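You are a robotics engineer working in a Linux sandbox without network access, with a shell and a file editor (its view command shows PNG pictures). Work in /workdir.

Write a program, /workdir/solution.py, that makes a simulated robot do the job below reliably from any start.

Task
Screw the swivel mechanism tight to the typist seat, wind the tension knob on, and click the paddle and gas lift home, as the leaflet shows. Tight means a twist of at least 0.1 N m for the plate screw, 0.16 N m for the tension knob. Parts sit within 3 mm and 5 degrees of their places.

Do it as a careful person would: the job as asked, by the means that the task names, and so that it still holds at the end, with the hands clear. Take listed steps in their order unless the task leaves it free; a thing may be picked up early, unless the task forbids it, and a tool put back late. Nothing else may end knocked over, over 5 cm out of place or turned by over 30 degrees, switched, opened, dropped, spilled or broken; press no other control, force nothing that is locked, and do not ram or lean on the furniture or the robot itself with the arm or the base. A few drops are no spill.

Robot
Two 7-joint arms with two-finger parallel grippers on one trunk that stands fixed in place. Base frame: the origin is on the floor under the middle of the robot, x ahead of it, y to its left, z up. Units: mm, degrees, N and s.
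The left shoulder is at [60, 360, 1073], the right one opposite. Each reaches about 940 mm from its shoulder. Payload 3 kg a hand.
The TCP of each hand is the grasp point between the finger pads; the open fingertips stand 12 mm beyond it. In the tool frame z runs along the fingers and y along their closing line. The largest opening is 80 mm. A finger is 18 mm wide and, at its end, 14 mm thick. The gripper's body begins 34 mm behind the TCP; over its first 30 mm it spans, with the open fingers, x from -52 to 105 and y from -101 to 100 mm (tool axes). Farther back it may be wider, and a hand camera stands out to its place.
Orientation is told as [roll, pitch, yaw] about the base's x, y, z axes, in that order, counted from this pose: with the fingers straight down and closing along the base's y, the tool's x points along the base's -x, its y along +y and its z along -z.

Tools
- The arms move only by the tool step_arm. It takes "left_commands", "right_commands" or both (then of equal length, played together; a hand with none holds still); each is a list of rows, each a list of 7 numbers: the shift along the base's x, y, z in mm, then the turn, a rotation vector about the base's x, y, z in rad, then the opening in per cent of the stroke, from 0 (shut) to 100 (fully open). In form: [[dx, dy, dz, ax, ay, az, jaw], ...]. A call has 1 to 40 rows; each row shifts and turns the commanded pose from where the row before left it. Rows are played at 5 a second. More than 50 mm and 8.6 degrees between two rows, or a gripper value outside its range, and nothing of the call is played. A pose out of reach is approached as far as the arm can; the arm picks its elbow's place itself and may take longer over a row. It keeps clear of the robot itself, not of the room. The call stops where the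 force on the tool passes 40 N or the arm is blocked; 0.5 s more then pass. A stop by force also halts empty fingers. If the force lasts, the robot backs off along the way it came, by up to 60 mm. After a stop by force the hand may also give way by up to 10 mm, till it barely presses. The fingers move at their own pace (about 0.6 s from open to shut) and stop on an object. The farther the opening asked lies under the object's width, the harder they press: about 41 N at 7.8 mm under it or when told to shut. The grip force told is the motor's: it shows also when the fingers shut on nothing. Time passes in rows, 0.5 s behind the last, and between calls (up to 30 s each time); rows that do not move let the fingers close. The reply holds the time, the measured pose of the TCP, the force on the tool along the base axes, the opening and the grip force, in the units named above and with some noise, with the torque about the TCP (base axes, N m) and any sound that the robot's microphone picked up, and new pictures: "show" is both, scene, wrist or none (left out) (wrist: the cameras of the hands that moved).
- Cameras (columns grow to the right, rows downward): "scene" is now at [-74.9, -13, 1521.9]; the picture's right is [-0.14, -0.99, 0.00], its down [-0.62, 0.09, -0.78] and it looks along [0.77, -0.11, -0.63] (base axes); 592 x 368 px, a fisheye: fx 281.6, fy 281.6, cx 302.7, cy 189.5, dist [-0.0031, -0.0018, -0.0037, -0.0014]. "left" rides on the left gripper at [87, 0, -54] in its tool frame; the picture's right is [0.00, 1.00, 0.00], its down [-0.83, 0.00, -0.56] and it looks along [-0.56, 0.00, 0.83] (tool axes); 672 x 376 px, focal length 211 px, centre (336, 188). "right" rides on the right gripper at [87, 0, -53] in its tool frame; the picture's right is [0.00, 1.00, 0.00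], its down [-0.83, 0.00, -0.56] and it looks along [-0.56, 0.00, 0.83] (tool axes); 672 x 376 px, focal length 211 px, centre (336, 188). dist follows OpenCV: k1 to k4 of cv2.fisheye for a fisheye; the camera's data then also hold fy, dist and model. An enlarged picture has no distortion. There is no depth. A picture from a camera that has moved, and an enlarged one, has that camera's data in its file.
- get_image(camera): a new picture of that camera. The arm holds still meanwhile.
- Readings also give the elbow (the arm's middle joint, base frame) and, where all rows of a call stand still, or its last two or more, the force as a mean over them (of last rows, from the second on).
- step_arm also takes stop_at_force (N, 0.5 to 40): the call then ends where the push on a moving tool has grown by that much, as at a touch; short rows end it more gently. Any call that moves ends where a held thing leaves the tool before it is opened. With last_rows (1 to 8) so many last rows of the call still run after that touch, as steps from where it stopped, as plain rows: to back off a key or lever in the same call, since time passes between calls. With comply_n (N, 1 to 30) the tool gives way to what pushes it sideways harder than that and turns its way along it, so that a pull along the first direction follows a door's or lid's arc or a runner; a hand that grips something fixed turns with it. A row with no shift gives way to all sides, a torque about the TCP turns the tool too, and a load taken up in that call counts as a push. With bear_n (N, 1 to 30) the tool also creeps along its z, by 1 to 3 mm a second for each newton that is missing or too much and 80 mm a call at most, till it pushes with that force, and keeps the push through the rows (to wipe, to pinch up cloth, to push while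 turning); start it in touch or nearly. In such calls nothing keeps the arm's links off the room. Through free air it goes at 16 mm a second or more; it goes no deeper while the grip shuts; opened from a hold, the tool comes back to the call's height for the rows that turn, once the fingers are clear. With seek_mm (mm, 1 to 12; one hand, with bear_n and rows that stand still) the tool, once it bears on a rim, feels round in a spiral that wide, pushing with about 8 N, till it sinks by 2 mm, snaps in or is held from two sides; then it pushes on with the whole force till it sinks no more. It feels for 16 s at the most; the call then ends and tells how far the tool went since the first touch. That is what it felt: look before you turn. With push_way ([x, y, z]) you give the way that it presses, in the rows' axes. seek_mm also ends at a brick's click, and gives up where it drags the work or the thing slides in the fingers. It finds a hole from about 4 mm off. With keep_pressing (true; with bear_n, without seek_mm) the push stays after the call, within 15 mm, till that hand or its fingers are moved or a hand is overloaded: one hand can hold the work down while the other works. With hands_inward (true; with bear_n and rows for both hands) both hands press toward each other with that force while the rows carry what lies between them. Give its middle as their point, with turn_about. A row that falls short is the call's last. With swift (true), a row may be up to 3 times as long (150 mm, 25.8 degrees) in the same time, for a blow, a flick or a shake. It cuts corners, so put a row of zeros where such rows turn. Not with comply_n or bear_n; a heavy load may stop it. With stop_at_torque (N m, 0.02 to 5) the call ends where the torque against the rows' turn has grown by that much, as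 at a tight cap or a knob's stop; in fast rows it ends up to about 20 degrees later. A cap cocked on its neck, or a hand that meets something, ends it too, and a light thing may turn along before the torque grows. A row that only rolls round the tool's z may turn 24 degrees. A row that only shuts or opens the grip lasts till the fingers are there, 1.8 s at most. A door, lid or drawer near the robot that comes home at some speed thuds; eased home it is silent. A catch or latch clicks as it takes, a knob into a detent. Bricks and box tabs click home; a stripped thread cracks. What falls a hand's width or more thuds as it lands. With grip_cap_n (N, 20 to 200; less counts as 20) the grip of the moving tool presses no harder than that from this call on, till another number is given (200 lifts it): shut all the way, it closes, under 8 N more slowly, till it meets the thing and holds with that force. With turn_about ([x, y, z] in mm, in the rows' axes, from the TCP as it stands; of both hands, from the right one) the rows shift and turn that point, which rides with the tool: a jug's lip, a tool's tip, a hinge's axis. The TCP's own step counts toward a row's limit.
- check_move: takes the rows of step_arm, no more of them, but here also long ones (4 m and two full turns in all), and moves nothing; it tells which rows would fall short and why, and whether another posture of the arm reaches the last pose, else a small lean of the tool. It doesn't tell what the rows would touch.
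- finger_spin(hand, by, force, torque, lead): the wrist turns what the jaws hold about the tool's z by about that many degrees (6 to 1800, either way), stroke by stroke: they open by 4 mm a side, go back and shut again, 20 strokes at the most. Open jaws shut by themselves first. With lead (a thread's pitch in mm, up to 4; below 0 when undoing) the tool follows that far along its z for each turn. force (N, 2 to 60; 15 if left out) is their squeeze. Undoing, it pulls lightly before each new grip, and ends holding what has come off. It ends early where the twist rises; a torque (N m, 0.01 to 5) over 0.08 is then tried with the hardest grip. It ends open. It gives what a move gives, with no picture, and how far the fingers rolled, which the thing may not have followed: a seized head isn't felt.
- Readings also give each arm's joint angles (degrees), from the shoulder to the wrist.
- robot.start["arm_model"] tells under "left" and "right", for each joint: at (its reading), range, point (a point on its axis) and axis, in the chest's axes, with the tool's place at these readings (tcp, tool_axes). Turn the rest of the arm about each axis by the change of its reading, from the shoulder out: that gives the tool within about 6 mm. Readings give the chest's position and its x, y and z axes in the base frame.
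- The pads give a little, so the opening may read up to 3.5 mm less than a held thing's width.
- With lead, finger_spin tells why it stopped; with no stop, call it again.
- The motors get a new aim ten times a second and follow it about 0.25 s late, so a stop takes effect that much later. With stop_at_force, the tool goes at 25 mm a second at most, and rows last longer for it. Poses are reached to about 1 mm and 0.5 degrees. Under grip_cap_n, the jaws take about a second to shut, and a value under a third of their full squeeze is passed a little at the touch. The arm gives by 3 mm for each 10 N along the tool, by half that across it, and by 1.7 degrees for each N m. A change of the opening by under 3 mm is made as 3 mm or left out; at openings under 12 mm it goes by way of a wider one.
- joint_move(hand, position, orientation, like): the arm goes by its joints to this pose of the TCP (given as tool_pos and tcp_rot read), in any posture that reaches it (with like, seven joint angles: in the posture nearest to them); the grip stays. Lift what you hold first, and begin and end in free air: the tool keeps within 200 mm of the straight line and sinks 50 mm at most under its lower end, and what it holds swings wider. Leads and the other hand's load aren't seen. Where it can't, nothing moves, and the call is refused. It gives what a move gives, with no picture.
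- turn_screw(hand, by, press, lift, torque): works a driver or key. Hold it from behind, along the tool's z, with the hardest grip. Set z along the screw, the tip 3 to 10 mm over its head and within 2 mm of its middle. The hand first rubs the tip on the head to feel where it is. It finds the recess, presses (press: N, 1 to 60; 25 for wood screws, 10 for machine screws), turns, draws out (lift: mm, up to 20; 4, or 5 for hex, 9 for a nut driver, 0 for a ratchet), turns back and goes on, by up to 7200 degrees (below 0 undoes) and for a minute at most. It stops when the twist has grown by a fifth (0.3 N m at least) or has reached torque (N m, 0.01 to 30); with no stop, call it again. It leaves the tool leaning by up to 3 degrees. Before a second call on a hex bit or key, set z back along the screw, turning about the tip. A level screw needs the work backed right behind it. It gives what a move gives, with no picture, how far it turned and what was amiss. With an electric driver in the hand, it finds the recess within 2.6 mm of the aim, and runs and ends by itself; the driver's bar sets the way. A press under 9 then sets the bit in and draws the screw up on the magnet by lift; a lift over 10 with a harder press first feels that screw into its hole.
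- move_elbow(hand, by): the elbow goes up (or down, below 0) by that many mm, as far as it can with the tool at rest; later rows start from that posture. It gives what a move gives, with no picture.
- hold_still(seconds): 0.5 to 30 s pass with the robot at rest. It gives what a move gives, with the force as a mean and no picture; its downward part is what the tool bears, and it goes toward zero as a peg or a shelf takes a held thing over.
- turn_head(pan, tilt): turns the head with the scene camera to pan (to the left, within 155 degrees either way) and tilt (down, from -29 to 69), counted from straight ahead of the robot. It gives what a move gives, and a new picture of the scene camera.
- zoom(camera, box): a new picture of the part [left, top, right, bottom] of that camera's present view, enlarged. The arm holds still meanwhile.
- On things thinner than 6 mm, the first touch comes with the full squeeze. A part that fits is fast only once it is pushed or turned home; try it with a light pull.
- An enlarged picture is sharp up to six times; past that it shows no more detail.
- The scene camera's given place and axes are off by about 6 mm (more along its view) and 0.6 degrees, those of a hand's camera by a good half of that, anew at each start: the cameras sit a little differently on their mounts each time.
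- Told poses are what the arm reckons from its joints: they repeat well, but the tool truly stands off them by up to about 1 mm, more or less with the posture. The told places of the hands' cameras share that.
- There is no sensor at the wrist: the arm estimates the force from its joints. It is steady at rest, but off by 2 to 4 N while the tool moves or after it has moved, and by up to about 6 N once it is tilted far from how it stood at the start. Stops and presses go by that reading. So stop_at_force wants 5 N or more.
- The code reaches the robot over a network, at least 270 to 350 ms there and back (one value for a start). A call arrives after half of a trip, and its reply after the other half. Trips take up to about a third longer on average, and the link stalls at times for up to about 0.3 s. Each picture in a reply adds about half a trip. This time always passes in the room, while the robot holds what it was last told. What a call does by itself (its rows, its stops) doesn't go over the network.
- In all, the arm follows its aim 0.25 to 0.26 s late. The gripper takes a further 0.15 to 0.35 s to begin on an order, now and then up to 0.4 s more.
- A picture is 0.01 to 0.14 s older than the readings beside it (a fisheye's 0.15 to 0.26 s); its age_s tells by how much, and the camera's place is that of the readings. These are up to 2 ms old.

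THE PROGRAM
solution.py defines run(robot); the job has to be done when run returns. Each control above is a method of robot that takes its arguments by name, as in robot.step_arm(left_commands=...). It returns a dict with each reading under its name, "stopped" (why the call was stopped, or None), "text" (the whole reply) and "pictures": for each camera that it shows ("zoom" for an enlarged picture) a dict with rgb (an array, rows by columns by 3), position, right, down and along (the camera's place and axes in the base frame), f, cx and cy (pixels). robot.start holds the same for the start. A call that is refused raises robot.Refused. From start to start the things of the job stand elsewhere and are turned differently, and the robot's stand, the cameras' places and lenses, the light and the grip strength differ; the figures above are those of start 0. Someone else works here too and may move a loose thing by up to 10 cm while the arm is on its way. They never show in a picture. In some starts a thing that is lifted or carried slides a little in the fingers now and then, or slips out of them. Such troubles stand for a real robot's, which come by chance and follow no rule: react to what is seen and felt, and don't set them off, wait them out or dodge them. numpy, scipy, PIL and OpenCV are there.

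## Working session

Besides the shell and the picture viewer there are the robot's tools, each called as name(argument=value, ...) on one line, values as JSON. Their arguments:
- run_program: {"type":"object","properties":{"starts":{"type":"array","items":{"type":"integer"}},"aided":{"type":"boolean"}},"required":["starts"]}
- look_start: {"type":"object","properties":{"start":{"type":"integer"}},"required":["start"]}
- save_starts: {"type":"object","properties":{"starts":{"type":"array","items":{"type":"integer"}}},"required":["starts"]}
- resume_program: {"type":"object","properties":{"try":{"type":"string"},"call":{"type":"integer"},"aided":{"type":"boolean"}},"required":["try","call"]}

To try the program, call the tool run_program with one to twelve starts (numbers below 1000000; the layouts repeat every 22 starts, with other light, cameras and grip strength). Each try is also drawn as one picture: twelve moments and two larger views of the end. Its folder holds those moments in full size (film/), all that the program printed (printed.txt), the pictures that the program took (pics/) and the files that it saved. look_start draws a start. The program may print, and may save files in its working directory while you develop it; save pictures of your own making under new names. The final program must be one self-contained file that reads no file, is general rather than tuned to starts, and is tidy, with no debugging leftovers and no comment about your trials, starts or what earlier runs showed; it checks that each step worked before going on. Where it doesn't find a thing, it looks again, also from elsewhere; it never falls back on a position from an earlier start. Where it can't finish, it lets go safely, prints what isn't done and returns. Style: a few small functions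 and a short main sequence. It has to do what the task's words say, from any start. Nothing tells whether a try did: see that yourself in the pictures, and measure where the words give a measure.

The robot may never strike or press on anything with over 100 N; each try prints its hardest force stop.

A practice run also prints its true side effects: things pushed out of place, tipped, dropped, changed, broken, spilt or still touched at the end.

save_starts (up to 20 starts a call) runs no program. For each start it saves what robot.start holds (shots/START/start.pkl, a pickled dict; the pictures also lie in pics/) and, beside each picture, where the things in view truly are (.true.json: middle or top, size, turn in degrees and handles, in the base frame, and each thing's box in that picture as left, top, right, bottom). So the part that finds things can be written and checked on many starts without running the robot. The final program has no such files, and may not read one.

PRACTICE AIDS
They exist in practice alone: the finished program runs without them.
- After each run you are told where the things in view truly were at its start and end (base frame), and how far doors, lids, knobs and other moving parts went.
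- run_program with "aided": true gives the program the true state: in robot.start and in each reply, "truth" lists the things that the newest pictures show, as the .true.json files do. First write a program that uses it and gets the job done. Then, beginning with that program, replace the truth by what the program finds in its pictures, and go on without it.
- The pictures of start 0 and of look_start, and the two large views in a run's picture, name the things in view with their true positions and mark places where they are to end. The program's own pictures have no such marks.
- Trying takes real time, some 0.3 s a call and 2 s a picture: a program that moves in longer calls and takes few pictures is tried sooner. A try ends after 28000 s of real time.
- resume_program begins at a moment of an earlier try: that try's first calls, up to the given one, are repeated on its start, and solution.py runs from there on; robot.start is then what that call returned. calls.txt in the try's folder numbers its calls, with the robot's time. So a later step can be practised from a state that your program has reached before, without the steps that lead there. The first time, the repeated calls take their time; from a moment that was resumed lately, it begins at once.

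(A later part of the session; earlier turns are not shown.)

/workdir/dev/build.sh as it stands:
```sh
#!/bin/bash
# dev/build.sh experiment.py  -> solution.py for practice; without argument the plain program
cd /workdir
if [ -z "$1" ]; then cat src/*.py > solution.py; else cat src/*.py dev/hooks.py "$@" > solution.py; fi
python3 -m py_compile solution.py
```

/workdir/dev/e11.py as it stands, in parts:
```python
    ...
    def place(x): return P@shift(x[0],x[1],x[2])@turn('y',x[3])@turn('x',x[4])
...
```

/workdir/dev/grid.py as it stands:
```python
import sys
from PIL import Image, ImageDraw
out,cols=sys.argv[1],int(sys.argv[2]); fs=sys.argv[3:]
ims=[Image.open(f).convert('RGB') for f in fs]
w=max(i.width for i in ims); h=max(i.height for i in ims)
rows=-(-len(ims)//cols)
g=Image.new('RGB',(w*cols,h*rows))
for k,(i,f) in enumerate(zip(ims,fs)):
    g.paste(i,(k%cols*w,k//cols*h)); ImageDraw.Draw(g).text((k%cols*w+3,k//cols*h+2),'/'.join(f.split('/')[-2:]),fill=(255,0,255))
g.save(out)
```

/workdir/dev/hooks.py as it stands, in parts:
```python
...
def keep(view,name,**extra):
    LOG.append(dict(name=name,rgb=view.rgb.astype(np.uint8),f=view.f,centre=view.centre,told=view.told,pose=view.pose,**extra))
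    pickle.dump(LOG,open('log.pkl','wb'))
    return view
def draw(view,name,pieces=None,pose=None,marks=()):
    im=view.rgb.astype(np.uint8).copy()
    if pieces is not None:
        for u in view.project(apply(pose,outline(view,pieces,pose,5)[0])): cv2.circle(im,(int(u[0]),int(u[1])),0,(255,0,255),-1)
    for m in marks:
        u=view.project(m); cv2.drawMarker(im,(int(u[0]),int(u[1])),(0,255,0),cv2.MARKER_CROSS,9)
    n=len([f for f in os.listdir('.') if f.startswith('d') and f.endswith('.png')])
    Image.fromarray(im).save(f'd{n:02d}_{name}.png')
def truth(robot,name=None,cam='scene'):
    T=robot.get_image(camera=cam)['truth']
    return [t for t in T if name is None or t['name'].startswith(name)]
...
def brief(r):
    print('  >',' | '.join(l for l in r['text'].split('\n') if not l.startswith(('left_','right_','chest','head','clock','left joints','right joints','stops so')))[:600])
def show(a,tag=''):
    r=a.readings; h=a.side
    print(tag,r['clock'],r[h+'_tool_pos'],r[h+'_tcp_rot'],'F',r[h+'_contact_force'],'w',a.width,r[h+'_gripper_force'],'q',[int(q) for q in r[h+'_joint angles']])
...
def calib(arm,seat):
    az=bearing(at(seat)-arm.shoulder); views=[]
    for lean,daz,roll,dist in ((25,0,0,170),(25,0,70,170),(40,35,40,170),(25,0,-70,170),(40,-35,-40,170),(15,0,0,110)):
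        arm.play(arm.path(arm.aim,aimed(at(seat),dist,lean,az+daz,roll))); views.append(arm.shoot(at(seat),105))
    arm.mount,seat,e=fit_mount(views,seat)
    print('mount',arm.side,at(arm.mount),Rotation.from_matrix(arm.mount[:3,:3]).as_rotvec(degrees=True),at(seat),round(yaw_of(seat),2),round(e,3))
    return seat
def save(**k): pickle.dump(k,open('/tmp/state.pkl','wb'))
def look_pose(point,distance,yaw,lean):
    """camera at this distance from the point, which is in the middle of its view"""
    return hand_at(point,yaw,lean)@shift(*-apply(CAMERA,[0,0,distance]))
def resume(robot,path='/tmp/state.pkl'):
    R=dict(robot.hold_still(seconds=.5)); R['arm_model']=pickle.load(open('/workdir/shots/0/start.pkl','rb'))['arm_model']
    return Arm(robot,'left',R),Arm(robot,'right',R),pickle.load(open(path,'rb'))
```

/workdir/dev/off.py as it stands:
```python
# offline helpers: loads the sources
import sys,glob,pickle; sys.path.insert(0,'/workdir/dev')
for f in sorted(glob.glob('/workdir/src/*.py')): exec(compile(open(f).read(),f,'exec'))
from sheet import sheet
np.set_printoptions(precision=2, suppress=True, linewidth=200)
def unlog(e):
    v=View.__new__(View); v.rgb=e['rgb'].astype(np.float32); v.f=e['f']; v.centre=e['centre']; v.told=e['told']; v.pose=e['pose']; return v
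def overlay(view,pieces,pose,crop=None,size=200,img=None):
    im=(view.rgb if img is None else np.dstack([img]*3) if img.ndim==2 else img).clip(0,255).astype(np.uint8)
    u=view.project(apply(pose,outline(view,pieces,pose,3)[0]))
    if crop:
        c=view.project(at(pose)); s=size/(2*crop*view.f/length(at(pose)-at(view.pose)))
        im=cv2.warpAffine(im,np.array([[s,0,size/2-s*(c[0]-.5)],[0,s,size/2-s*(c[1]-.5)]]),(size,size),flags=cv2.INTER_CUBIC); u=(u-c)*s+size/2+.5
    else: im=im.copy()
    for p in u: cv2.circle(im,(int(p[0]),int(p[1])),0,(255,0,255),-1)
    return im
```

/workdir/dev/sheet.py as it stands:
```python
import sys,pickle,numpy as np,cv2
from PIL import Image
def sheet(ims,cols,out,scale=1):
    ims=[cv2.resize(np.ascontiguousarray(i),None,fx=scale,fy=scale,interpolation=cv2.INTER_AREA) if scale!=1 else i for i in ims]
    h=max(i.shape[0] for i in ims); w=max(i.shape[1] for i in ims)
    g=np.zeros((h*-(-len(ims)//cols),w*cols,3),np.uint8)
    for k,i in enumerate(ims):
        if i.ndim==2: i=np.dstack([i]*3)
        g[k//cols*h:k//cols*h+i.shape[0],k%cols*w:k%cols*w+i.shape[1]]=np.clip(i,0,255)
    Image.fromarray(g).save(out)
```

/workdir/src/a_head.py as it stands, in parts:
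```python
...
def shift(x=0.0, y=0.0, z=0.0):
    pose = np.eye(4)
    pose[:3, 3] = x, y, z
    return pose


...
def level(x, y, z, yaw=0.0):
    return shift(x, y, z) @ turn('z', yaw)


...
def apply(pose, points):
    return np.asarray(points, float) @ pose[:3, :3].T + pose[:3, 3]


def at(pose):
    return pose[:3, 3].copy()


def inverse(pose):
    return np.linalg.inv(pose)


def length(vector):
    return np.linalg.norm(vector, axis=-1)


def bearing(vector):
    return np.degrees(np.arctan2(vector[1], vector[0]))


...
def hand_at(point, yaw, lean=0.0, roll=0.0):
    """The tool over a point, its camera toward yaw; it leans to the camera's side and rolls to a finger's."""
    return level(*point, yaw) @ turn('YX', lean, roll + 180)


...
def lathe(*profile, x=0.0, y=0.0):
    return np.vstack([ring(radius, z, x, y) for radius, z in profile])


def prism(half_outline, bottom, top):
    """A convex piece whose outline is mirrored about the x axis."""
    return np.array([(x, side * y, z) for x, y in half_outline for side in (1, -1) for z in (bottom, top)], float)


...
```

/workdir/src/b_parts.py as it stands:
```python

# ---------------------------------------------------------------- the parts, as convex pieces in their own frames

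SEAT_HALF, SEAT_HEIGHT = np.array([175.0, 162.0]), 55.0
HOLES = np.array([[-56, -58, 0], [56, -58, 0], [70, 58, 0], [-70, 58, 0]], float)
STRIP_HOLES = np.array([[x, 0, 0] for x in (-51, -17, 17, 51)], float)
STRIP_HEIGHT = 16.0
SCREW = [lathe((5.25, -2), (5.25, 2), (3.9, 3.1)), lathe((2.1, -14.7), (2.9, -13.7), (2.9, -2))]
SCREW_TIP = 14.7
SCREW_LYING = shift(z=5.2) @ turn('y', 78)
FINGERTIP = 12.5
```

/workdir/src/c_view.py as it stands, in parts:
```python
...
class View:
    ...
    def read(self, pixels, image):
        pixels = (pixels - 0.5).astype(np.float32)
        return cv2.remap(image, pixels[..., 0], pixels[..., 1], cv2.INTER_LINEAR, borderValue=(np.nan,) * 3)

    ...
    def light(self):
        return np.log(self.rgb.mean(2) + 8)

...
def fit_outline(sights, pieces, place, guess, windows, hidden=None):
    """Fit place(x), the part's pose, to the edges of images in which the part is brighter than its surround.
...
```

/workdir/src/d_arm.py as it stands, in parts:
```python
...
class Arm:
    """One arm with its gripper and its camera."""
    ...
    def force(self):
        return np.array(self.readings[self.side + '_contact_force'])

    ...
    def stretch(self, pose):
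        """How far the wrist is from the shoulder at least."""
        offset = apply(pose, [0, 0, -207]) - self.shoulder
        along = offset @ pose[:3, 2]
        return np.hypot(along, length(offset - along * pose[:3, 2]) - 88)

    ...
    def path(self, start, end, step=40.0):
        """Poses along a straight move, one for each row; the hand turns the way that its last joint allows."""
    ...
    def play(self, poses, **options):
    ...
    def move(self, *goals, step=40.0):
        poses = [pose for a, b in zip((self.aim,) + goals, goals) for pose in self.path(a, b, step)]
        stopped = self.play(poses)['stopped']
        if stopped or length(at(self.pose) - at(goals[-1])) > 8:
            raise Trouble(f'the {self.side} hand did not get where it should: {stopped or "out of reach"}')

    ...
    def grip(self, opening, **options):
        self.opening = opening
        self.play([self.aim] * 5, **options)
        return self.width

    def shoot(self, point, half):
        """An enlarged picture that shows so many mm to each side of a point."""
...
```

resume_program(try="015_start0", call=71, aided=true)

```text
start 0: the program ran to its end; ended at 314 s after 58 calls; force stops 0; side effects: none; picture: runs/016_start0/film.png
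truly, at the start (base frame, mm): typist seat middle [781.0, -90.0, 767.0], turned -90.0 degrees; swivel mechanism middle [672.0, 225.0, 770.0], turned 93.0 degrees; plate screw middle [659.0, -526.0, 744.0], turned -157.0 degrees; plate screw middle [725.0, -443.0, 744.0], turned 134.0 degrees; plate screw middle [579.0, -351.0, 744.0], turned -137.0 degrees; plate screw middle [584.0, -174.0, 744.0], turned -163.0 degrees; tension knob middle [833.0, 153.0, 754.0], turned 145.0 degrees; lever paddle middle [816.0, 296.0, 750.0], turned -133.0 degrees; short gas lift middle [786.0, -383.0, 765.0], turned 2.0 degrees; electric cross screwdriver middle [855.0, -362.0, 899.0], turned -90.0 degrees
truly, at the end (base frame, mm): typist seat middle [781.0, -90.0, 767.0], turned -90.0 degrees; swivel mechanism middle [672.0, 225.0, 770.0], turned 93.0 degrees; plate screw middle [723.0, -34.0, 793.0], turned 28.0 degrees; tension knob middle [833.0, 153.0, 754.0], turned 145.0 degrees; lever paddle middle [816.0, 296.0, 750.0], turned -133.0 degrees; short gas lift middle [786.0, -383.0, 765.0], turned 2.0 degrees; leaflet middle [1116.0, -84.0, 873.0], turned -88.0 degrees
open 45.1 [-0.13, 0.12, -0.11] [0.8, 1.4, -0.1] 21.6 0.0 [3.0]
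shut 45.2 [-0.1, 0.1, -0.08] [1.0, 0.9, -0.7] 9.6 41.6 [3.0]
1 41.6 [-0.02, 0.25, -0.06] [2.0, 0.3, -0.8] 9.6 40.9 [3.0]
2 37.1 [-0.16, 0.15, 0.01] [0.8, 1.4, -1.3] 9.6 41.2 [3.0]
3 33.4 [-0.23, 0.14, -0.01] [0.8, 2.3, 0.2] 9.6 40.8 [3.0]
4 29.4 [-0.09, 0.12, 0.06] [-2.4, -0.4, 0.4] 9.6 41.1 [3.0]
5 25.3 [-0.2, -0.01, 0.02] [0.0, 0.3, -0.2] 9.6 41.3 [3.0]
6 21.3 [-0.17, 0.03, 0.04] [0.7, 0.7, 0.6] 9.6 40.7 [3.0]
7 17.4 [-0.1, 0.06, 0.05] [0.5, 0.4, -1.5] 9.6 41.0 [3.0]
8 13.3 [-0.16, -0.05, 0.09] [-1.0, 0.4, -0.2] 9.6 41.3 [2.0]
-1 18.4 [-0.2, 0.12, -0.02] [1.5, 1.6, 0.6] 9.6 41.1 [2.0]
-2 23.3 [-0.1, -0.14, 0.1] [-1.3, 1.1, 1.1] 9.6 41.0 [2.0]
-3 28.3 [-0.16, 0.12, -0.07] [1.3, 1.4, -0.5] 9.6 40.8 [4.0]
-4 33.2 [-0.14, -0.04, -0.1] [0.2, 1.5, 0.2] 9.6 40.5 [8.0]
-5 38.1 [0.06, -0.03, -0.08] [0.6, -0.2, 1.3] 9.6 41.0 [13.0]
-6 43.2 [-0.11, -0.12, -0.06] [-1.0, 1.5, 0.8] 9.6 41.5 [18.0]
-7 48.2 [0.0, -0.08, 0.05] [0.0, 0.0, -1.5] 9.6 40.8 [23.0]
-8 53.1 [-0.02, 0.03, -0.02] [1.9, 0.5, -0.7] 9.6 41.6 [28.0]
open 53.1 [-0.01, 0.02, -0.03] [1.8, 0.5, -0.7] 21.6 0.1 [28.0]
```

```bash
cd /workdir; ls runs/005_start0/*.png runs/006_start0/*.png runs/007_start2/*.png; python3 - <<'E'
import json
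for t in json.load(open('shots/6/pics/000_scene.true.json')):
    if 'driver' in str(t) or 'bar' in str(t): print(t)
E
```

```text
runs/005_start0/drv0.png
runs/005_start0/film.png
runs/005_start0/gas.png
runs/005_start0/hand.png
runs/005_start0/screw0.png
runs/005_start0/screw1.png
runs/005_start0/seat.png
runs/005_start0/strip.png
runs/006_start0/film.png
runs/007_start2/film.png
```

```bash
cd /workdir; cat > dev/e14.py <<'E'
def run(robot):
    left,a,S=resume(robot,'/tmp/s013.pkl'); seat=S['seat']; a.mount=S['mount']; a.opening=80
    d=np.array([855,-360,900.])
    for t in truth(robot):
        if 'driver' in t['name'] or 'bar' in t['name']: print(t)
    a.move(shift(z=200)@a.aim)
    for k,(p,dist,yaw,lean) in enumerate(((d,260,180,-30),(d,260,130,-20),(d,260,230,-20),(d+[0,0,66],190,180,-5),(d+[0,0,66],190,100,0),(d+[0,0,66],190,260,0))):
        g=look_pose(p,dist,yaw,lean); g2=g.copy(); g2[2,3]=1060
        print(at(g),a.stretch(g))
        h=a.aim.copy(); h[2,3]=1060
        a.play(a.path(a.aim,h)+a.path(h,g2)+a.path(g2,g))
        draw(keep(a.shoot(p,130 if k<3 else 60),'drv'),'drv',marks=[d+[0,0,66]])
E
dev/build.sh dev/e14.py
```

```text
(no output)
```

resume_program(try="014_start0", call=58, aided=true)

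```text
start 0: the program ran to its end; ended at 114 s after 15 calls; force stops 0; side effects: none; picture: runs/017_start0/film.png
truly, at the start (base frame, mm): typist seat middle [781.0, -90.0, 767.0], turned -90.0 degrees; swivel mechanism middle [672.0, 225.0, 770.0], turned 93.0 degrees; plate screw middle [659.0, -526.0, 744.0], turned -157.0 degrees; plate screw middle [725.0, -443.0, 744.0], turned 134.0 degrees; plate screw middle [579.0, -351.0, 744.0], turned -137.0 degrees; plate screw middle [584.0, -174.0, 744.0], turned -163.0 degrees; tension knob middle [833.0, 153.0, 754.0], turned 145.0 degrees; lever paddle middle [816.0, 296.0, 750.0], turned -133.0 degrees; short gas lift middle [786.0, -383.0, 765.0], turned 2.0 degrees; electric cross screwdriver middle [855.0, -362.0, 899.0], turned -90.0 degrees
truly, at the end (base frame, mm): typist seat middle [781.0, -90.0, 767.0], turned -90.0 degrees; swivel mechanism middle [672.0, 225.0, 770.0], turned 93.0 degrees; plate screw middle [723.0, -34.0, 798.0], turned -20.0 degrees; plate screw middle [584.0, -174.0, 744.0], turned -163.0 degrees; tension knob middle [833.0, 153.0, 754.0], turned 145.0 degrees; lever paddle middle [816.0, 296.0, 750.0], turned -133.0 degrees; short gas lift middle [786.0, -383.0, 765.0], turned 2.0 degrees; electric cross screwdriver middle [855.0, -362.0, 899.0], turned -90.0 degrees; way bar (green end pushed in: it drives in; red: o middle [850.0, -362.0, 848.0], slid to 5.0 (shut -5.0, open 5.0); cross screwdriver middle [855.0, -447.0, 841.0], turned -90.0 degrees; leaflet middle [1116.0, -84.0, 873.0], turned -88.0 degrees
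truly, parts that move: way bar (green end pushed in: it drives in; red: o slides from -5 (shut) to 5 (open) mm: 5 at the start, 5 to 5 on the way, 5 at the end; electric cross screwdriver shaft turns from 0 (shut) to 360 (open) degrees: -0 at the start, -0 to -0 on the way, -0 at the end
[ 885.25 -360.   1069.07] 880.226444976801
[ 855.28 -360.33 1071.75] 786.32467186879
[ 855.28 -359.67 1071.75] 786.3094896117559
[ 844.88 -360.   1070.79] 745.8568041325452
[ 851.66 -341.08 1069.51] 732.6488938022267
[ 851.66 -378.92 1069.51] 732.6534841401516
```

```bash
cd /workdir; python3 dev/grid.py my/a.png 2 runs/017_start0/d*.png; tail -2 runs/017_start0/calls.txt | tr '\n' ';'
```

```text
72 113.7 s step_arm;73 114.0 s zoom;
```

View /workdir/my/a.png

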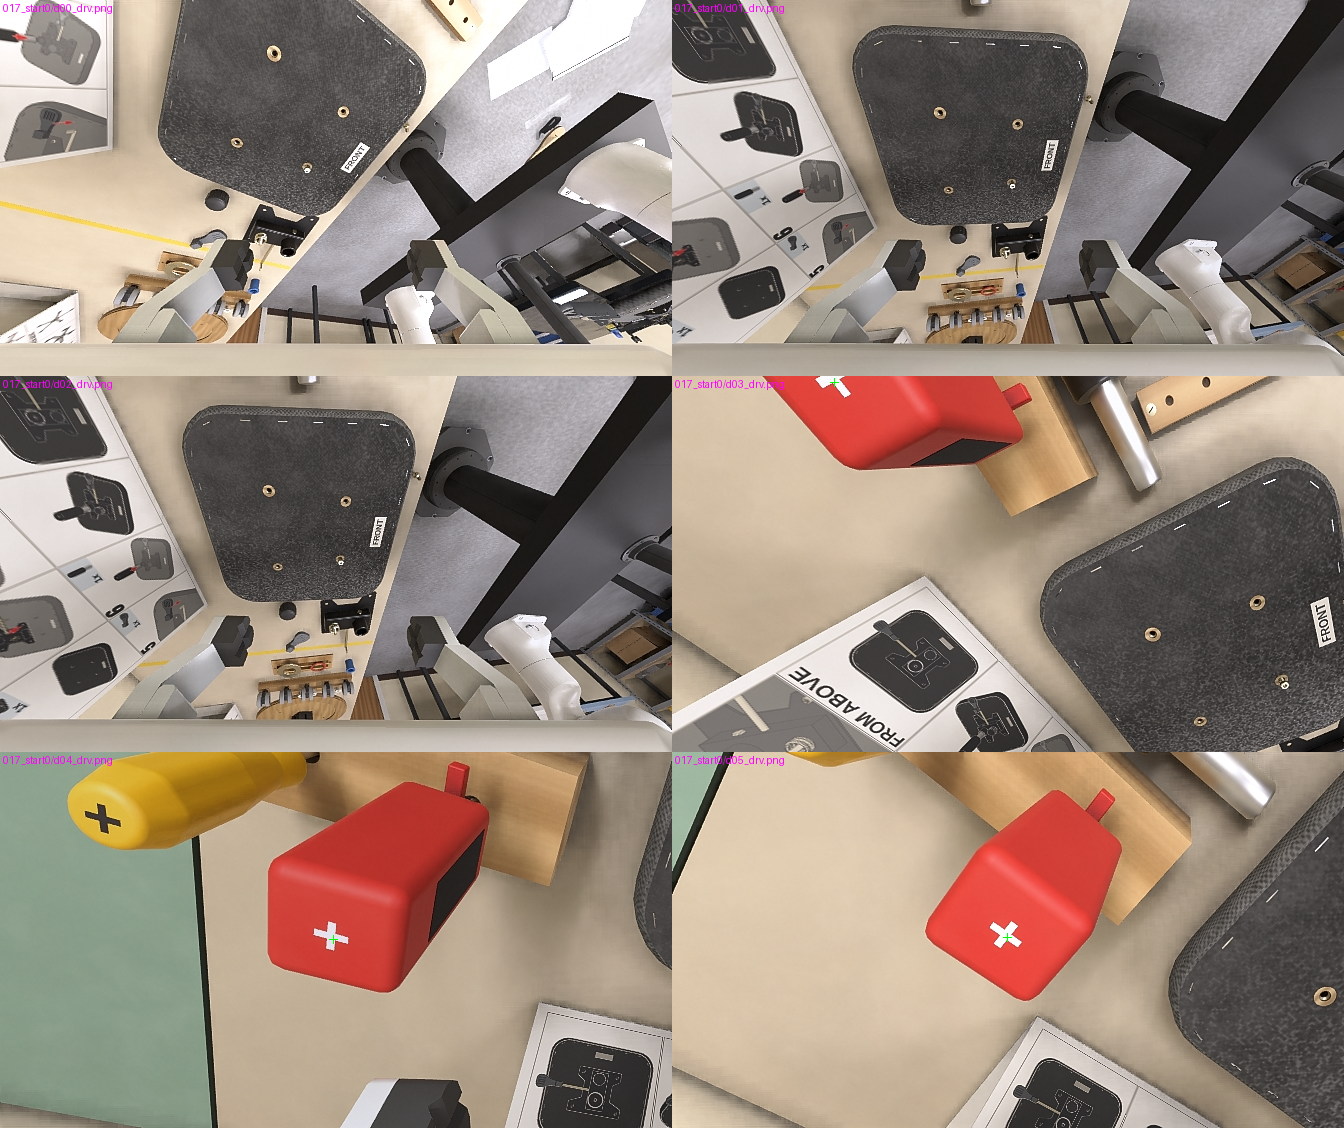

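```bash
cd /workdir; cat > dev/e15.py <<'E'
def run(robot):
    left,a,S=resume(robot,'/tmp/s013.pkl'); seat=S['seat']; a.mount=S['mount']; a.opening=64
    top=np.array([855.3,-360,966.])
    a.move(shift(z=200)@a.aim); a.move(hand_at(top+[-60,0,60],180,15)); show(a,'near')
    g=hand_at(top-[0,0,16],180,15)
    a.move(shift(z=45)@g); draw(keep(a.shoot(top,60),'drv'),'drv',marks=[top]); show(a,'over')
    a.move(g,step=10); show(a,'at'); a.grip(0,grip_cap_n=200); show(a,'grip')
    tip=apply(inverse(a.pose),top-[0,0,208])
    draw(keep(a.shoot(top-[0,0,160],60),'drv'),'drv',marks=[top-[0,0,160]])
    a.move(shift(z=80)@g,step=10); show(a,'up')
    draw(keep(a.shoot(top-[0,0,160],60),'drv'),'drv',marks=[apply(a.pose,tip)])
    hole=apply(seat,HOLES[0])
    h=hand_at((0,0,0),bearing(hole-a.shoulder)+180,15); g=shift(*hole-apply(h,tip))@h
    a.move(shift(z=60)@g); a.move(shift(z=22)@g); show(a,'over')
    draw(keep(a.shoot(hole+[0,0,20],30),'drv'),'drv',marks=[apply(a.pose,tip),hole+[0,0,12]])
    for t in truth(robot):
        if 'driver' in t['name'] or 'bar' in t['name']: print(t)
    save(seat=seat,mount=a.mount,tip=tip)
E
dev/build.sh dev/e15.py
```

```text
(no output)
```

resume_program(try="014_start0", call=58, aided=true)

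```text
start 0: the program ran to its end; ended at 118 s after 14 calls; force stops 0; side effects: ts drivers power is still touched; picture: runs/018_start0/film.png
truly, at the start (base frame, mm): typist seat middle [781.0, -90.0, 767.0], turned -90.0 degrees; swivel mechanism middle [672.0, 225.0, 770.0], turned 93.0 degrees; plate screw middle [659.0, -526.0, 744.0], turned -157.0 degrees; plate screw middle [725.0, -443.0, 744.0], turned 134.0 degrees; plate screw middle [579.0, -351.0, 744.0], turned -137.0 degrees; plate screw middle [584.0, -174.0, 744.0], turned -163.0 degrees; tension knob middle [833.0, 153.0, 754.0], turned 145.0 degrees; lever paddle middle [816.0, 296.0, 750.0], turned -133.0 degrees; short gas lift middle [786.0, -383.0, 765.0], turned 2.0 degrees; electric cross screwdriver middle [855.0, -362.0, 899.0], turned -90.0 degrees
truly, at the end (base frame, mm): typist seat middle [781.0, -90.0, 767.0], turned -90.0 degrees; swivel mechanism middle [672.0, 225.0, 770.0], turned 93.0 degrees; plate screw middle [723.0, -34.0, 798.0], turned -20.0 degrees; tension knob middle [833.0, 153.0, 754.0], turned 145.0 degrees; lever paddle middle [816.0, 296.0, 750.0], turned -133.0 degrees; short gas lift middle [786.0, -383.0, 765.0], turned 2.0 degrees; electric cross screwdriver middle [723.0, -33.0, 958.0], turned -64.0 degrees; way bar (green end pushed in: it drives in; red: o middle [719.0, -35.0, 908.0], slid to 5.0 (shut -5.0, open 5.0); electric cross screwdriver shaft middle [723.0, -33.0, 854.0], turned to 0.0 degrees (shut 0.0, open 360.0); leaflet middle [1116.0, -84.0, 873.0], turned -88.0 degrees
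truly, parts that move: way bar (green end pushed in: it drives in; red: o slides from -5 (shut) to 5 (open) mm: 5 at the start, 5 to 5 on the way, 5 at the end; electric cross screwdriver shaft turns from 0 (shut) to 360 (open) degrees: 0 at the start, 0 to 0 on the way, 0 at the end
near 102.2 [796.9, -360.9, 1024.2] [-0.2, -14.8, 0.0] F [2.1, 1.6, 0.7] w 64.0 0.0 q [-5, 28, 6, 90, -4, 46, 2]
over 103.7 [854.8, -360.4, 995.4] [0.2, -14.8, 0.1] F [1.0, 0.6, -2.4] w 64.0 0.0 q [-4, 42, 5, 72, -4, 51, 2]
at 106.2 [855.0, -359.7, 950.1] [0.2, -14.9, 0.1] F [-0.9, 2.2, 1.9] w 64.0 0.1 q [-5, 44, 7, 74, -6, 46, 3]
grip 108.5 [855.0, -359.8, 950.4] [0.2, -14.9, 0.1] F [-0.9, 1.6, 1.8] w 42.0 41.3 q [-5, 44, 7, 74, -6, 46, 3]
up 111.7 [855.0, -360.3, 1030.7] [0.2, -14.9, 0.1] F [2.3, 0.2, -4.2] w 42.0 40.5 q [-5, 40, 8, 69, -6, 55, 2]
over 116.5 [722.9, -31.2, 1009.0] [0.1, -14.9, 26.5] F [0.2, -0.5, -1.7] w 42.0 40.8 q [12, 30, 16, 90, -11, 45, 6]
{'name': 'electric cross screwdriver', 'centre': [723.0, -33.0, 958.0], 'size': [42.0, 42.0, 134.0], 'yaw': -64.0, 'tilt': 0, 'foot_top_z': [891.0, 1025.0]}
{'name': 'way bar (green end pushed in: it drives in; red: o', 'centre': [719.0, -35.0, 908.0], 'moves': 'slides', 'axis': [-0.9, -0.44, 0.0], 'now': 5.0, 'shut_open': [-5.0, 5.0]}
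{'name': 'electric cross screwdriver shaft', 'centre': [723.0, -33.0, 854.0], 'moves': 'turns', 'axis': [0.0, 0.01, 1.0], 'pivot': [723.0, -34.0, 805.0], 'now': 0.0, 'shut_open': [0.0, 360.0]}
```

```bash
cd /workdir; cp /tmp/state.pkl /tmp/s018.pkl; python3 dev/grid.py my/a.png 2 runs/018_start0/d*.png; tail -2 runs/018_start0/calls.txt | tr '\n' ';'
```

```text
71 116.8 s zoom;72 117.7 s get_image;
```

View /workdir/my/a.png

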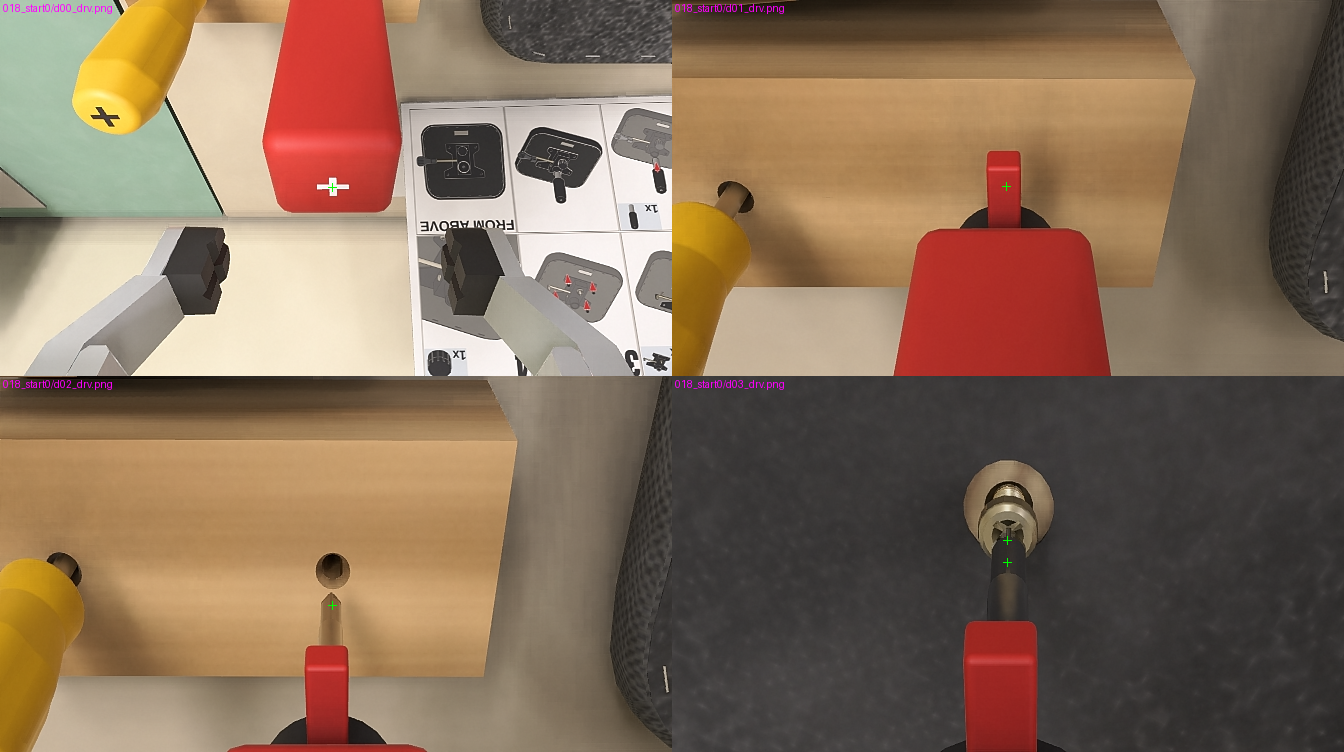

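```bash
cd /workdir; cat > dev/e16.py <<'E'
def run(robot):
    left,a,S=resume(robot,'/tmp/s018.pkl'); seat=S['seat']; a.mount=S['mount']; a.opening=0
    hole=apply(seat,HOLES[0])
    def st(tag,r):
        T=truth(robot,None,'right')
        print(tag,r['clock'],at(a.pose),a.force,r['right_torque'],[(t.get('now'),t['centre'],t.get('yaw')) for t in T if 'shaft' in t['name'] or (t['name']=='plate screw' and t['tilt']<30)]); brief(r)
    g=a.aim
    for k in range(1,14):
        r=a.play([shift(z=-k)@g]*3); st(k,r)
        if k%4==0: draw(a.shoot(hole+[0,0,10],30),'drv')
        if a.force[2]>20: break
E
dev/build.sh dev/e16.py
```

```text
(no output)
```

resume_program(try="018_start0", call=72, aided=true)

```text
start 0: the program ran to its end; ended at 141 s after 23 calls; force stops 0; side effects: ts drivers power is still touched; picture: runs/019_start0/film.png
truly, at the start (base frame, mm): typist seat middle [781.0, -90.0, 767.0], turned -90.0 degrees; swivel mechanism middle [672.0, 225.0, 770.0], turned 93.0 degrees; plate screw middle [659.0, -526.0, 744.0], turned -157.0 degrees; plate screw middle [725.0, -443.0, 744.0], turned 134.0 degrees; plate screw middle [579.0, -351.0, 744.0], turned -137.0 degrees; plate screw middle [584.0, -174.0, 744.0], turned -163.0 degrees; tension knob middle [833.0, 153.0, 754.0], turned 145.0 degrees; lever paddle middle [816.0, 296.0, 750.0], turned -133.0 degrees; short gas lift middle [786.0, -383.0, 765.0], turned 2.0 degrees; electric cross screwdriver middle [855.0, -362.0, 899.0], turned -90.0 degrees
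truly, at the end (base frame, mm): typist seat middle [781.0, -90.0, 767.0], turned -90.0 degrees; swivel mechanism middle [672.0, 225.0, 770.0], turned 93.0 degrees; plate screw middle [723.0, -34.0, 793.0], turned -20.0 degrees; tension knob middle [833.0, 153.0, 754.0], turned 145.0 degrees; lever paddle middle [816.0, 296.0, 750.0], turned -133.0 degrees; short gas lift middle [786.0, -383.0, 765.0], turned 2.0 degrees; electric cross screwdriver middle [723.0, -32.0, 952.0], turned -63.0 degrees; way bar (green end pushed in: it drives in; red: o middle [719.0, -35.0, 901.0], slid to 5.0 (shut -5.0, open 5.0); electric cross screwdriver shaft middle [723.0, -33.0, 848.0], turned to -1854.0 degrees (shut 0.0, open 360.0); leaflet middle [1116.0, -84.0, 873.0], turned -88.0 degrees
truly, parts that move: way bar (green end pushed in: it drives in; red: o slides from -5 (shut) to 5 (open) mm: 5 at the start, 5 to 5 on the way, 5 at the end; electric cross screwdriver shaft turns from 0 (shut) to 360 (open) degrees: 0 at the start, -1854.2 to 0 on the way, -1854 at the end
1 120.7 [ 722.6  -31.1 1008.8] [-1.   0.2 -0.2] [-0.25, 0.0, -0.11] [(None, [723.0, -34.0, 798.0], -20.0), (0.0, [723.0, -34.0, 854.0], None)]
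  > 
2 122.7 [ 722.5  -31.2 1008.7] [-0.7 -0.1  0.8] [-0.44, -0.11, -0.15] [(None, [723.0, -34.0, 798.0], -20.0), (0.0, [723.0, -34.0, 854.0], None)]
  > 
3 124.7 [ 722.4  -30.5 1008.1] [-0.4 -0.6  5.6] [-0.6, 0.09, -0.12] [(None, [723.0, -34.0, 797.0], 29.0), (-313.9, [723.0, -33.0, 853.0], None)]
  > 
4 126.7 [ 722.8  -31.4 1006.3] [1.4 0.5 7.6] [-0.54, 0.41, -0.15] [(None, [723.0, -34.0, 795.0], 69.0), (-997.4, [723.0, -34.0, 851.0], None)]
  > 
5 129.4 [ 722.8  -30.7 1004.1] [ 2.  -1.5  7.7] [-0.58, 0.43, -0.1] [(None, [723.0, -34.0, 793.0], 2.0), (-1830.5, [723.0, -34.0, 848.0], None)]
  > 
6 131.5 [ 723.   -30.7 1002.6] [ 0.4 -0.5  7.9] [-0.58, 0.23, 0.56] [(None, [723.0, -34.0, 793.0], -20.0), (-1854.2, [723.0, -34.0, 848.0], None)]
  > heard: click
7 133.5 [ 723.   -30.7 1002.6] [ 0.1 -0.4  9.5] [-0.59, 0.25, 0.47] [(None, [723.0, -34.0, 793.0], -20.0), (-1854.2, [723.0, -34.0, 848.0], None)]
  > 
8 135.4 [ 723.   -30.7 1002.7] [ 0.3 -0.5 10.8] [-0.57, 0.27, 0.49] [(None, [723.0, -34.0, 793.0], -20.0), (-1854.1, [723.0, -34.0, 848.0], None)]
  > 
9 138.2 [ 723.1  -30.9 1002.7] [ 1.3 -2.6 14.6] [-0.68, 0.29, 1.01] [(None, [723.0, -34.0, 793.0], -20.0), (-1854.1, [723.0, -34.0, 848.0], None)]
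  > 
10 140.2 [ 722.8  -30.8 1002.7] [ 2.2 -2.9 20.5] [-0.61, 0.31, 1.46] [(None, [723.0, -34.0, 793.0], -20.0), (-1854.0, [723.0, -33.0, 848.0], None)]
  >
```

```bash
cd /workdir; python3 - <<'E'
exec(open('dev/off.py').read())
import json
for s in range(12):
    T={}
    for f in glob.glob(f'shots/{s}/pics/*.true.json'):
        j=json.load(open(f)); j=j if isinstance(j,list) else j.get('things',j)
        for t in j: T[(t['name'],tuple(t.get('centre',t.get('top',[0]))))]=t
    g=lambda n:[t for t in T.values() if t['name']==n]
    se=g('typist seat')[0]; P=level(*se['centre'][:2],795,se['yaw']); d=g('electric cross screwdriver')
    H=apply(P,HOLES)[:,:2]; st=apply(P,[0,-42,0])[:2]
    f=lambda n:[(int(t['centre'][0]),int(t['centre'][1]),int(t['yaw']))+((t['tilt'],) if 'lift' in n else ()) for t in g(n)]
    print(s,'seat',f('typist seat'),'drv',f('electric cross screwdriver'),'farR',int(length(H-[60,-360]).max()),'stud',int(length(st-[60,-360])),int(length(st-[60,360])),'\n    mech',f('swivel mechanism'),'knob',f('tension knob'),'pad',f('lever paddle'),'lift',f('short gas lift'),'screws',[x[:2] for x in f('plate screw')])
E
```

```text
0 seat [(781, -90, -90)] drv [(855, -362, -90)] farR 849 stud 730 814 
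    mech [(672, 225, 93)] knob [(833, 153, 145)] pad [(816, 296, -133)] lift [(786, -383, 2, 91)] screws [(659, -526), (725, -443), (579, -351), (584, -174)]
1 seat [(709, -17, 2)] drv [(805, -263, -90)] farR 822 stud 716 773 
    mech [(671, 340, 111)] knob [(911, 380, 124)] pad [(820, 344, -84)] lift [(540, -334, 39, 91)] screws [(540, -260)]
2 seat [(707, -32, -90)] drv [(805, -263, -90)] farR 809 stud 688 720 
    mech [(691, 297, -117)] knob [(897, 355, -65)] pad [(898, 259, -80)] lift [(647, -422, -125, 91)] screws [(532, -314), (556, -402), (725, -293)]
3 seat [(768, -82, -94)] drv [(805, -362, -90)] farR 843 stud 722 797 
    mech [(678, 225, -172)] knob [(847, 159, -132)] pad [(895, 248, -10)] lift [(718, -408, -176, 0)] screws [(539, -375), (567, -521), (714, -480)]
4 seat [(718, 70, -89)] drv [(805, -213, -90)] farR 872 stud 750 681 
    mech [(677, 403, 45)] knob [(845, 315, -85)] pad [(904, 393, -159)] lift [(605, -359, 121, 91)] screws [(718, -317), (553, -229), (726, -282), (739, -189)]
5 seat [(731, 9, -90)] drv [(805, -263, -90)] farR 850 stud 729 720 
    mech [(675, 309, 88)] knob [(801, 301, -42)] pad [(885, 331, -180)] lift [(547, -404, 89, 91)] screws [(533, -99), (550, -60), (648, -421), (726, -280)]
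6 seat [(764, 83, -92)] drv [(805, -162, -90)] farR 919 stud 797 717 
    mech [(618, 398, -84)] knob [(875, 315, -144)] pad [(901, 464, 154)] lift [(672, -251, -84, 91)] screws [(554, -314), (536, -191), (565, -100), (554, 26)]
7 seat [(738, -136, -92)] drv [(805, -362, -90)] farR 794 stud 674 805 
    mech [(622, 274, 84)] knob [(588, 113, 175)] pad [(852, 166, -169)] lift [(542, -484, 79, 91)] screws [(543, -346), (679, -479), (549, -155)]
8 seat [(740, 69, -84)] drv [(805, -213, -90)] farR 887 stud 766 703 
    mech [(629, 405, 145)] knob [(878, 347, 40)] pad [(897, 431, -10)] lift [(583, -361, -140, 91)] screws [(555, -230), (743, -212), (533, -78), (726, -284)]
9 seat [(752, 130, 87)] drv [(805, -162, -90)] farR 928 stud 881 769 
    mech [(672, 451, -2)] knob [(900, 351, -94)] pad [(904, 460, 81)] lift [(687, -305, -116, 91)] screws [(565, -295), (648, -80), (557, -166), (547, -245)]
10 seat [(712, 141, -92)] drv [(805, -163, -90)] farR 911 stud 790 647 
    mech [(717, 454, -96)] knob [(945, 364, -154)] pad [(921, 464, -139)] lift [(566, -311, -49, 91)] screws [(680, -199), (569, -81), (520, -197), (539, -155)]
11 seat [(758, -1, 179)] drv [(805, -262, -90)] farR 862 stud 805 768 
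    mech [(645, 359, -104)] knob [(853, 244, 52)] pad [(902, 380, 149)] lift [(689, -383, -114, 91)] screws [(524, -161), (571, -403), (683, -295)]
```

```bash
cd /workdir; python3 dev/grid.py my/a.png 2 runs/004_start0/{knob1,knob2,pad1,pad2,mech1,mech2}.png runs/005_start0/gas.png
```

```text
(no output)
```

View /workdir/my/a.png

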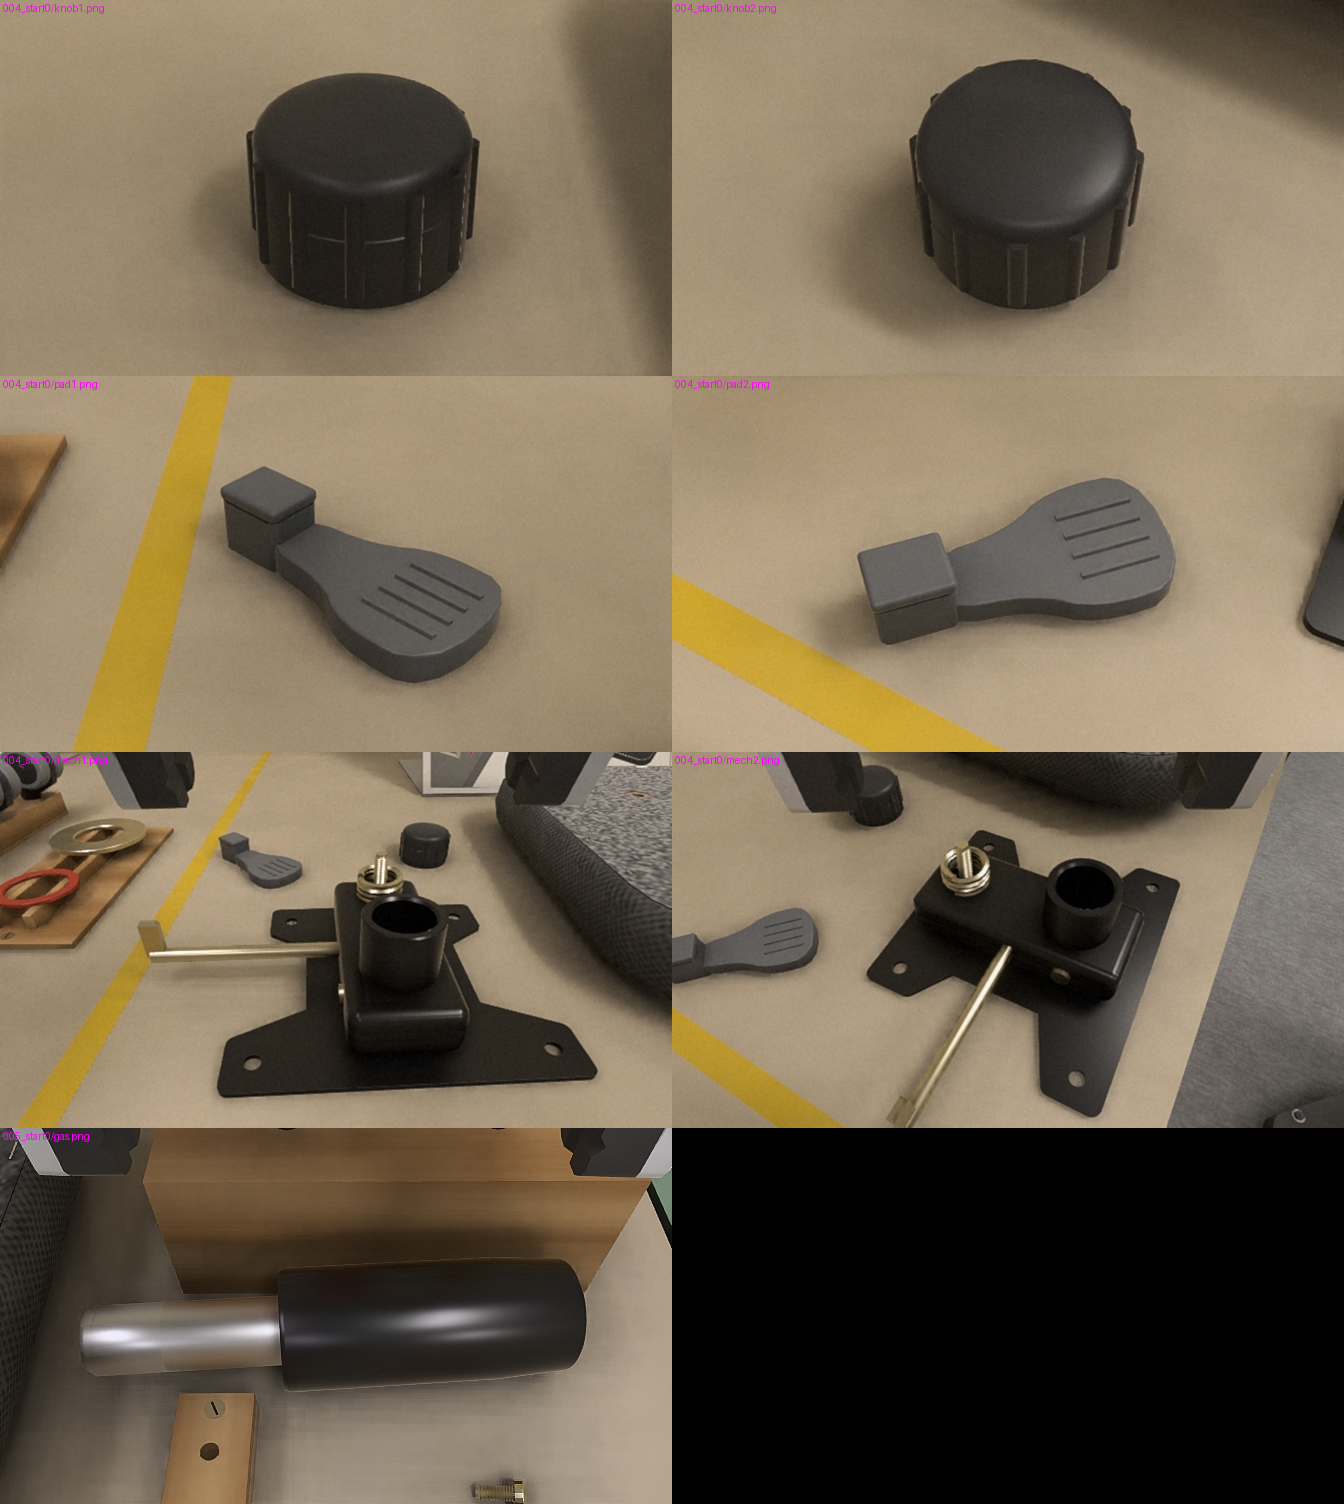

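```bash
cd /workdir; cat > dev/e17.py <<'E'
def run(robot):
    R=dict(robot.start); left,right=Arm(robot,'left',R),Arm(robot,'right',R)
    right.move(hand_at((350,-450,1150),180)); left.move(hand_at((350,450,1150),180))
    T={t['name']:t for t in truth(robot)}; t=T['typist seat']; seat0=level(*t['centre'][:2],795,t['yaw'])
    def views(a,name,half,specs):
        p=np.array(T[name]['centre'],float)
        for dist,yaw,lean in specs:
            g=look_pose(p,dist,yaw,lean)
            if a.stretch(g)>712: print('skip',name,dist,yaw,lean); continue
            up=lambda g:shift(z=max(0,1000-g[2,3]))@g
            a.play(a.path(a.aim,up(a.aim))+a.path(up(a.aim),up(g))+a.path(up(g),g))
            keep(a.shoot(p,half),name,truth=T[name])
    seat=calib(left,seat0)
    views(left,'swivel mechanism',125,((260,180,25),(260,90,10),(260,270,10),(260,180,-20),(260,100,-20),(260,260,-20),(260,0,0)))
    views(left,'tension knob',40,((200,180,30),(200,180,10),(200,240,20),(200,120,20)))
    views(left,'lever paddle',55,((200,180,34),(200,180,5),(200,240,20),(200,120,20),(200,240,0),(200,120,0)))
    left.move(shift(z=100)@left.aim,hand_at((350,450,1150),180))
    seat=calib(right,seat0)
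    views(right,'short gas lift',120,((330,180,30),(330,180,10),(330,240,10),(330,120,10)))
    right.move(hand_at((350,-450,1150),180))
    save(seat=seat,left=left.mount,right=right.mount,T=T)
E
dev/build.sh dev/e17.py
```

```text
(no output)
```

run_program(starts=[5], aided=true)

```text
start 5: the program ran to its end; ended at 165 s after 67 calls; force stops 0; side effects: none; picture: runs/020_start5/film.png
truly, at the start (base frame, mm): typist seat middle [731.0, 9.0, 767.0], turned -90.0 degrees; swivel mechanism middle [675.0, 309.0, 770.0], turned 88.0 degrees; plate screw middle [533.0, -99.0, 744.0], turned -14.0 degrees; plate screw middle [550.0, -60.0, 744.0], turned 91.0 degrees; plate screw middle [648.0, -421.0, 744.0], turned -150.0 degrees; plate screw middle [726.0, -280.0, 744.0], turned 167.0 degrees; tension knob middle [801.0, 301.0, 754.0], turned -42.0 degrees; lever paddle middle [885.0, 331.0, 750.0], turned -180.0 degrees; short gas lift middle [547.0, -404.0, 765.0], turned 89.0 degrees; electric cross screwdriver middle [805.0, -263.0, 899.0], turned -90.0 degrees; way bar (green end pushed in: it drives in; red: o middle [800.0, -263.0, 848.0], slid to 5.0 (shut -5.0, open 5.0); cross screwdriver middle [805.0, -348.0, 841.0], turned -90.0 degrees; electric cross screwdriver shaft middle [806.0, -263.0, 795.0], turned to -0.0 degrees (shut 0.0, open 360.0)
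truly, at the end (base frame, mm): typist seat middle [731.0, 9.0, 767.0], turned -90.0 degrees; swivel mechanism middle [675.0, 309.0, 770.0], turned 88.0 degrees; plate screw middle [533.0, -99.0, 744.0], turned -14.0 degrees; plate screw middle [550.0, -60.0, 744.0], turned 91.0 degrees; plate screw middle [648.0, -421.0, 744.0], turned -150.0 degrees; plate screw middle [726.0, -280.0, 744.0], turned 167.0 degrees; tension knob middle [801.0, 301.0, 754.0], turned -42.0 degrees; lever paddle middle [885.0, 331.0, 750.0], turned -180.0 degrees; short gas lift middle [547.0, -404.0, 765.0], turned 89.0 degrees
truly, parts that move: way bar (green end pushed in: it drives in; red: o slides from -5 (shut) to 5 (open) mm: 5 at the start, 5 to 5 on the way, 5 at the end; electric cross screwdriver shaft turns from 0 (shut) to 360 (open) degrees: -0 at the start, -0 to -0 on the way, -0 at the end
mount left [ 1.83  2.19 -0.12] [-0.19  0.31 -0.42] [728.07  11.45 796.62] -89.58 0.157
skip lever paddle 200 240 0
skip lever paddle 200 120 0
mount right [-0.4  -0.01 -1.51] [ 0.1   0.32 -0.17] [732.42  10.78 795.  ] -90.06 0.085
```

```bash
cd /workdir; cp /tmp/state.pkl /tmp/s020.pkl; tail -1 runs/020_start5/calls.txt; cat >> src/b_parts.py <<'E'
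E
python3 - <<'E'
s=open('src/a_head.py').read()
s=s.replace('''    """A convex piece whose outline is mirrored about the x axis."""
    return np.array([(x, side * y, z) for x, y in half_outline for side in (1, -1) for z in (bottom, top)], float)''','''    """A convex piece whose outline is mirrored about the y axis."""
    return np.array([(side * x, y, z) for x, y in half_outline for side in (1, -1) for z in (bottom, top)], float)''')
open('src/a_head.py','w').write(s)
E
cat > dev/t2.py <<'E'
exec(open('dev/off.py').read())
L=pickle.load(open('runs/020_start5/log.pkl','rb'))
PLATE=[prism([(84,74),(84,42),(46,26)],0,3),prism([(46,26),(46,-28)],0,3),prism([(46,-28),(70,-44),(70,-74)],0,3)]
MECH=PLATE+[prism([(25,58),(25,-62)],3,28),lathe((18.5,28),(18.5,60),y=27)]
KNOB=[lathe((19,0),(19.5,24),(17,28.5))]
PADDLE=[prism([(8.5,-10),(8.5,10)],0,20),prism([(7.5,10),(10,28)],0,8),prism([(10,28),(19,44),(20.5,56),(17,67),(8,73)],0,8)]
LIFT=[lathe((14,0),(14,75)),lathe((25,75),(25,165),(23.5,193))]
ims=[]
def go(name,P,place,x0,crop,w=(8,4,2,1)):
    V=[unlog(e) for e in L if e['name']==name]; t=[e for e in L if e['name']==name][0]['truth']
    x,sh=fit_outline([(v,-v.light()) for v in V],P,place,x0(t),w); print(name,x,sh,t['centre'],t['yaw'])
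    for v in V[:4]: ims.append(overlay(v,P,place(x),crop,440))
if __name__=='__main__':
    go('swivel mechanism',MECH,lambda x:level(*x),lambda t:(*apply(level(*t['centre'][:2],741,t['yaw']),[-24,0,0]),t['yaw']),130)
    go('tension knob',KNOB,lambda x:shift(*x),lambda t:(*t['centre'][:2],741),42)
    go('lever paddle',PADDLE,lambda x:level(*x),lambda t:(*apply(level(*t['centre'][:2],741,t['yaw']),[-31,0,0]),t['yaw']-90),80)
    sheet(ims,4,'my/a.png')
E
python3 dev/t2.py
```

```text
67 165.3 s step_arm
swivel mechanism [671.76 284.57 742.51  88.78] 0.39377289377289376 [675.0, 309.0, 770.0] 88.0
tension knob [798.02 300.29 740.92] 0.4126506024096386 [801.0, 301.0, 754.0] -42.0
lever paddle [ 913.03  331.15  740.91 -269.42] 0.4410112359550562 [885.0, 331.0, 750.0] -180.0
```

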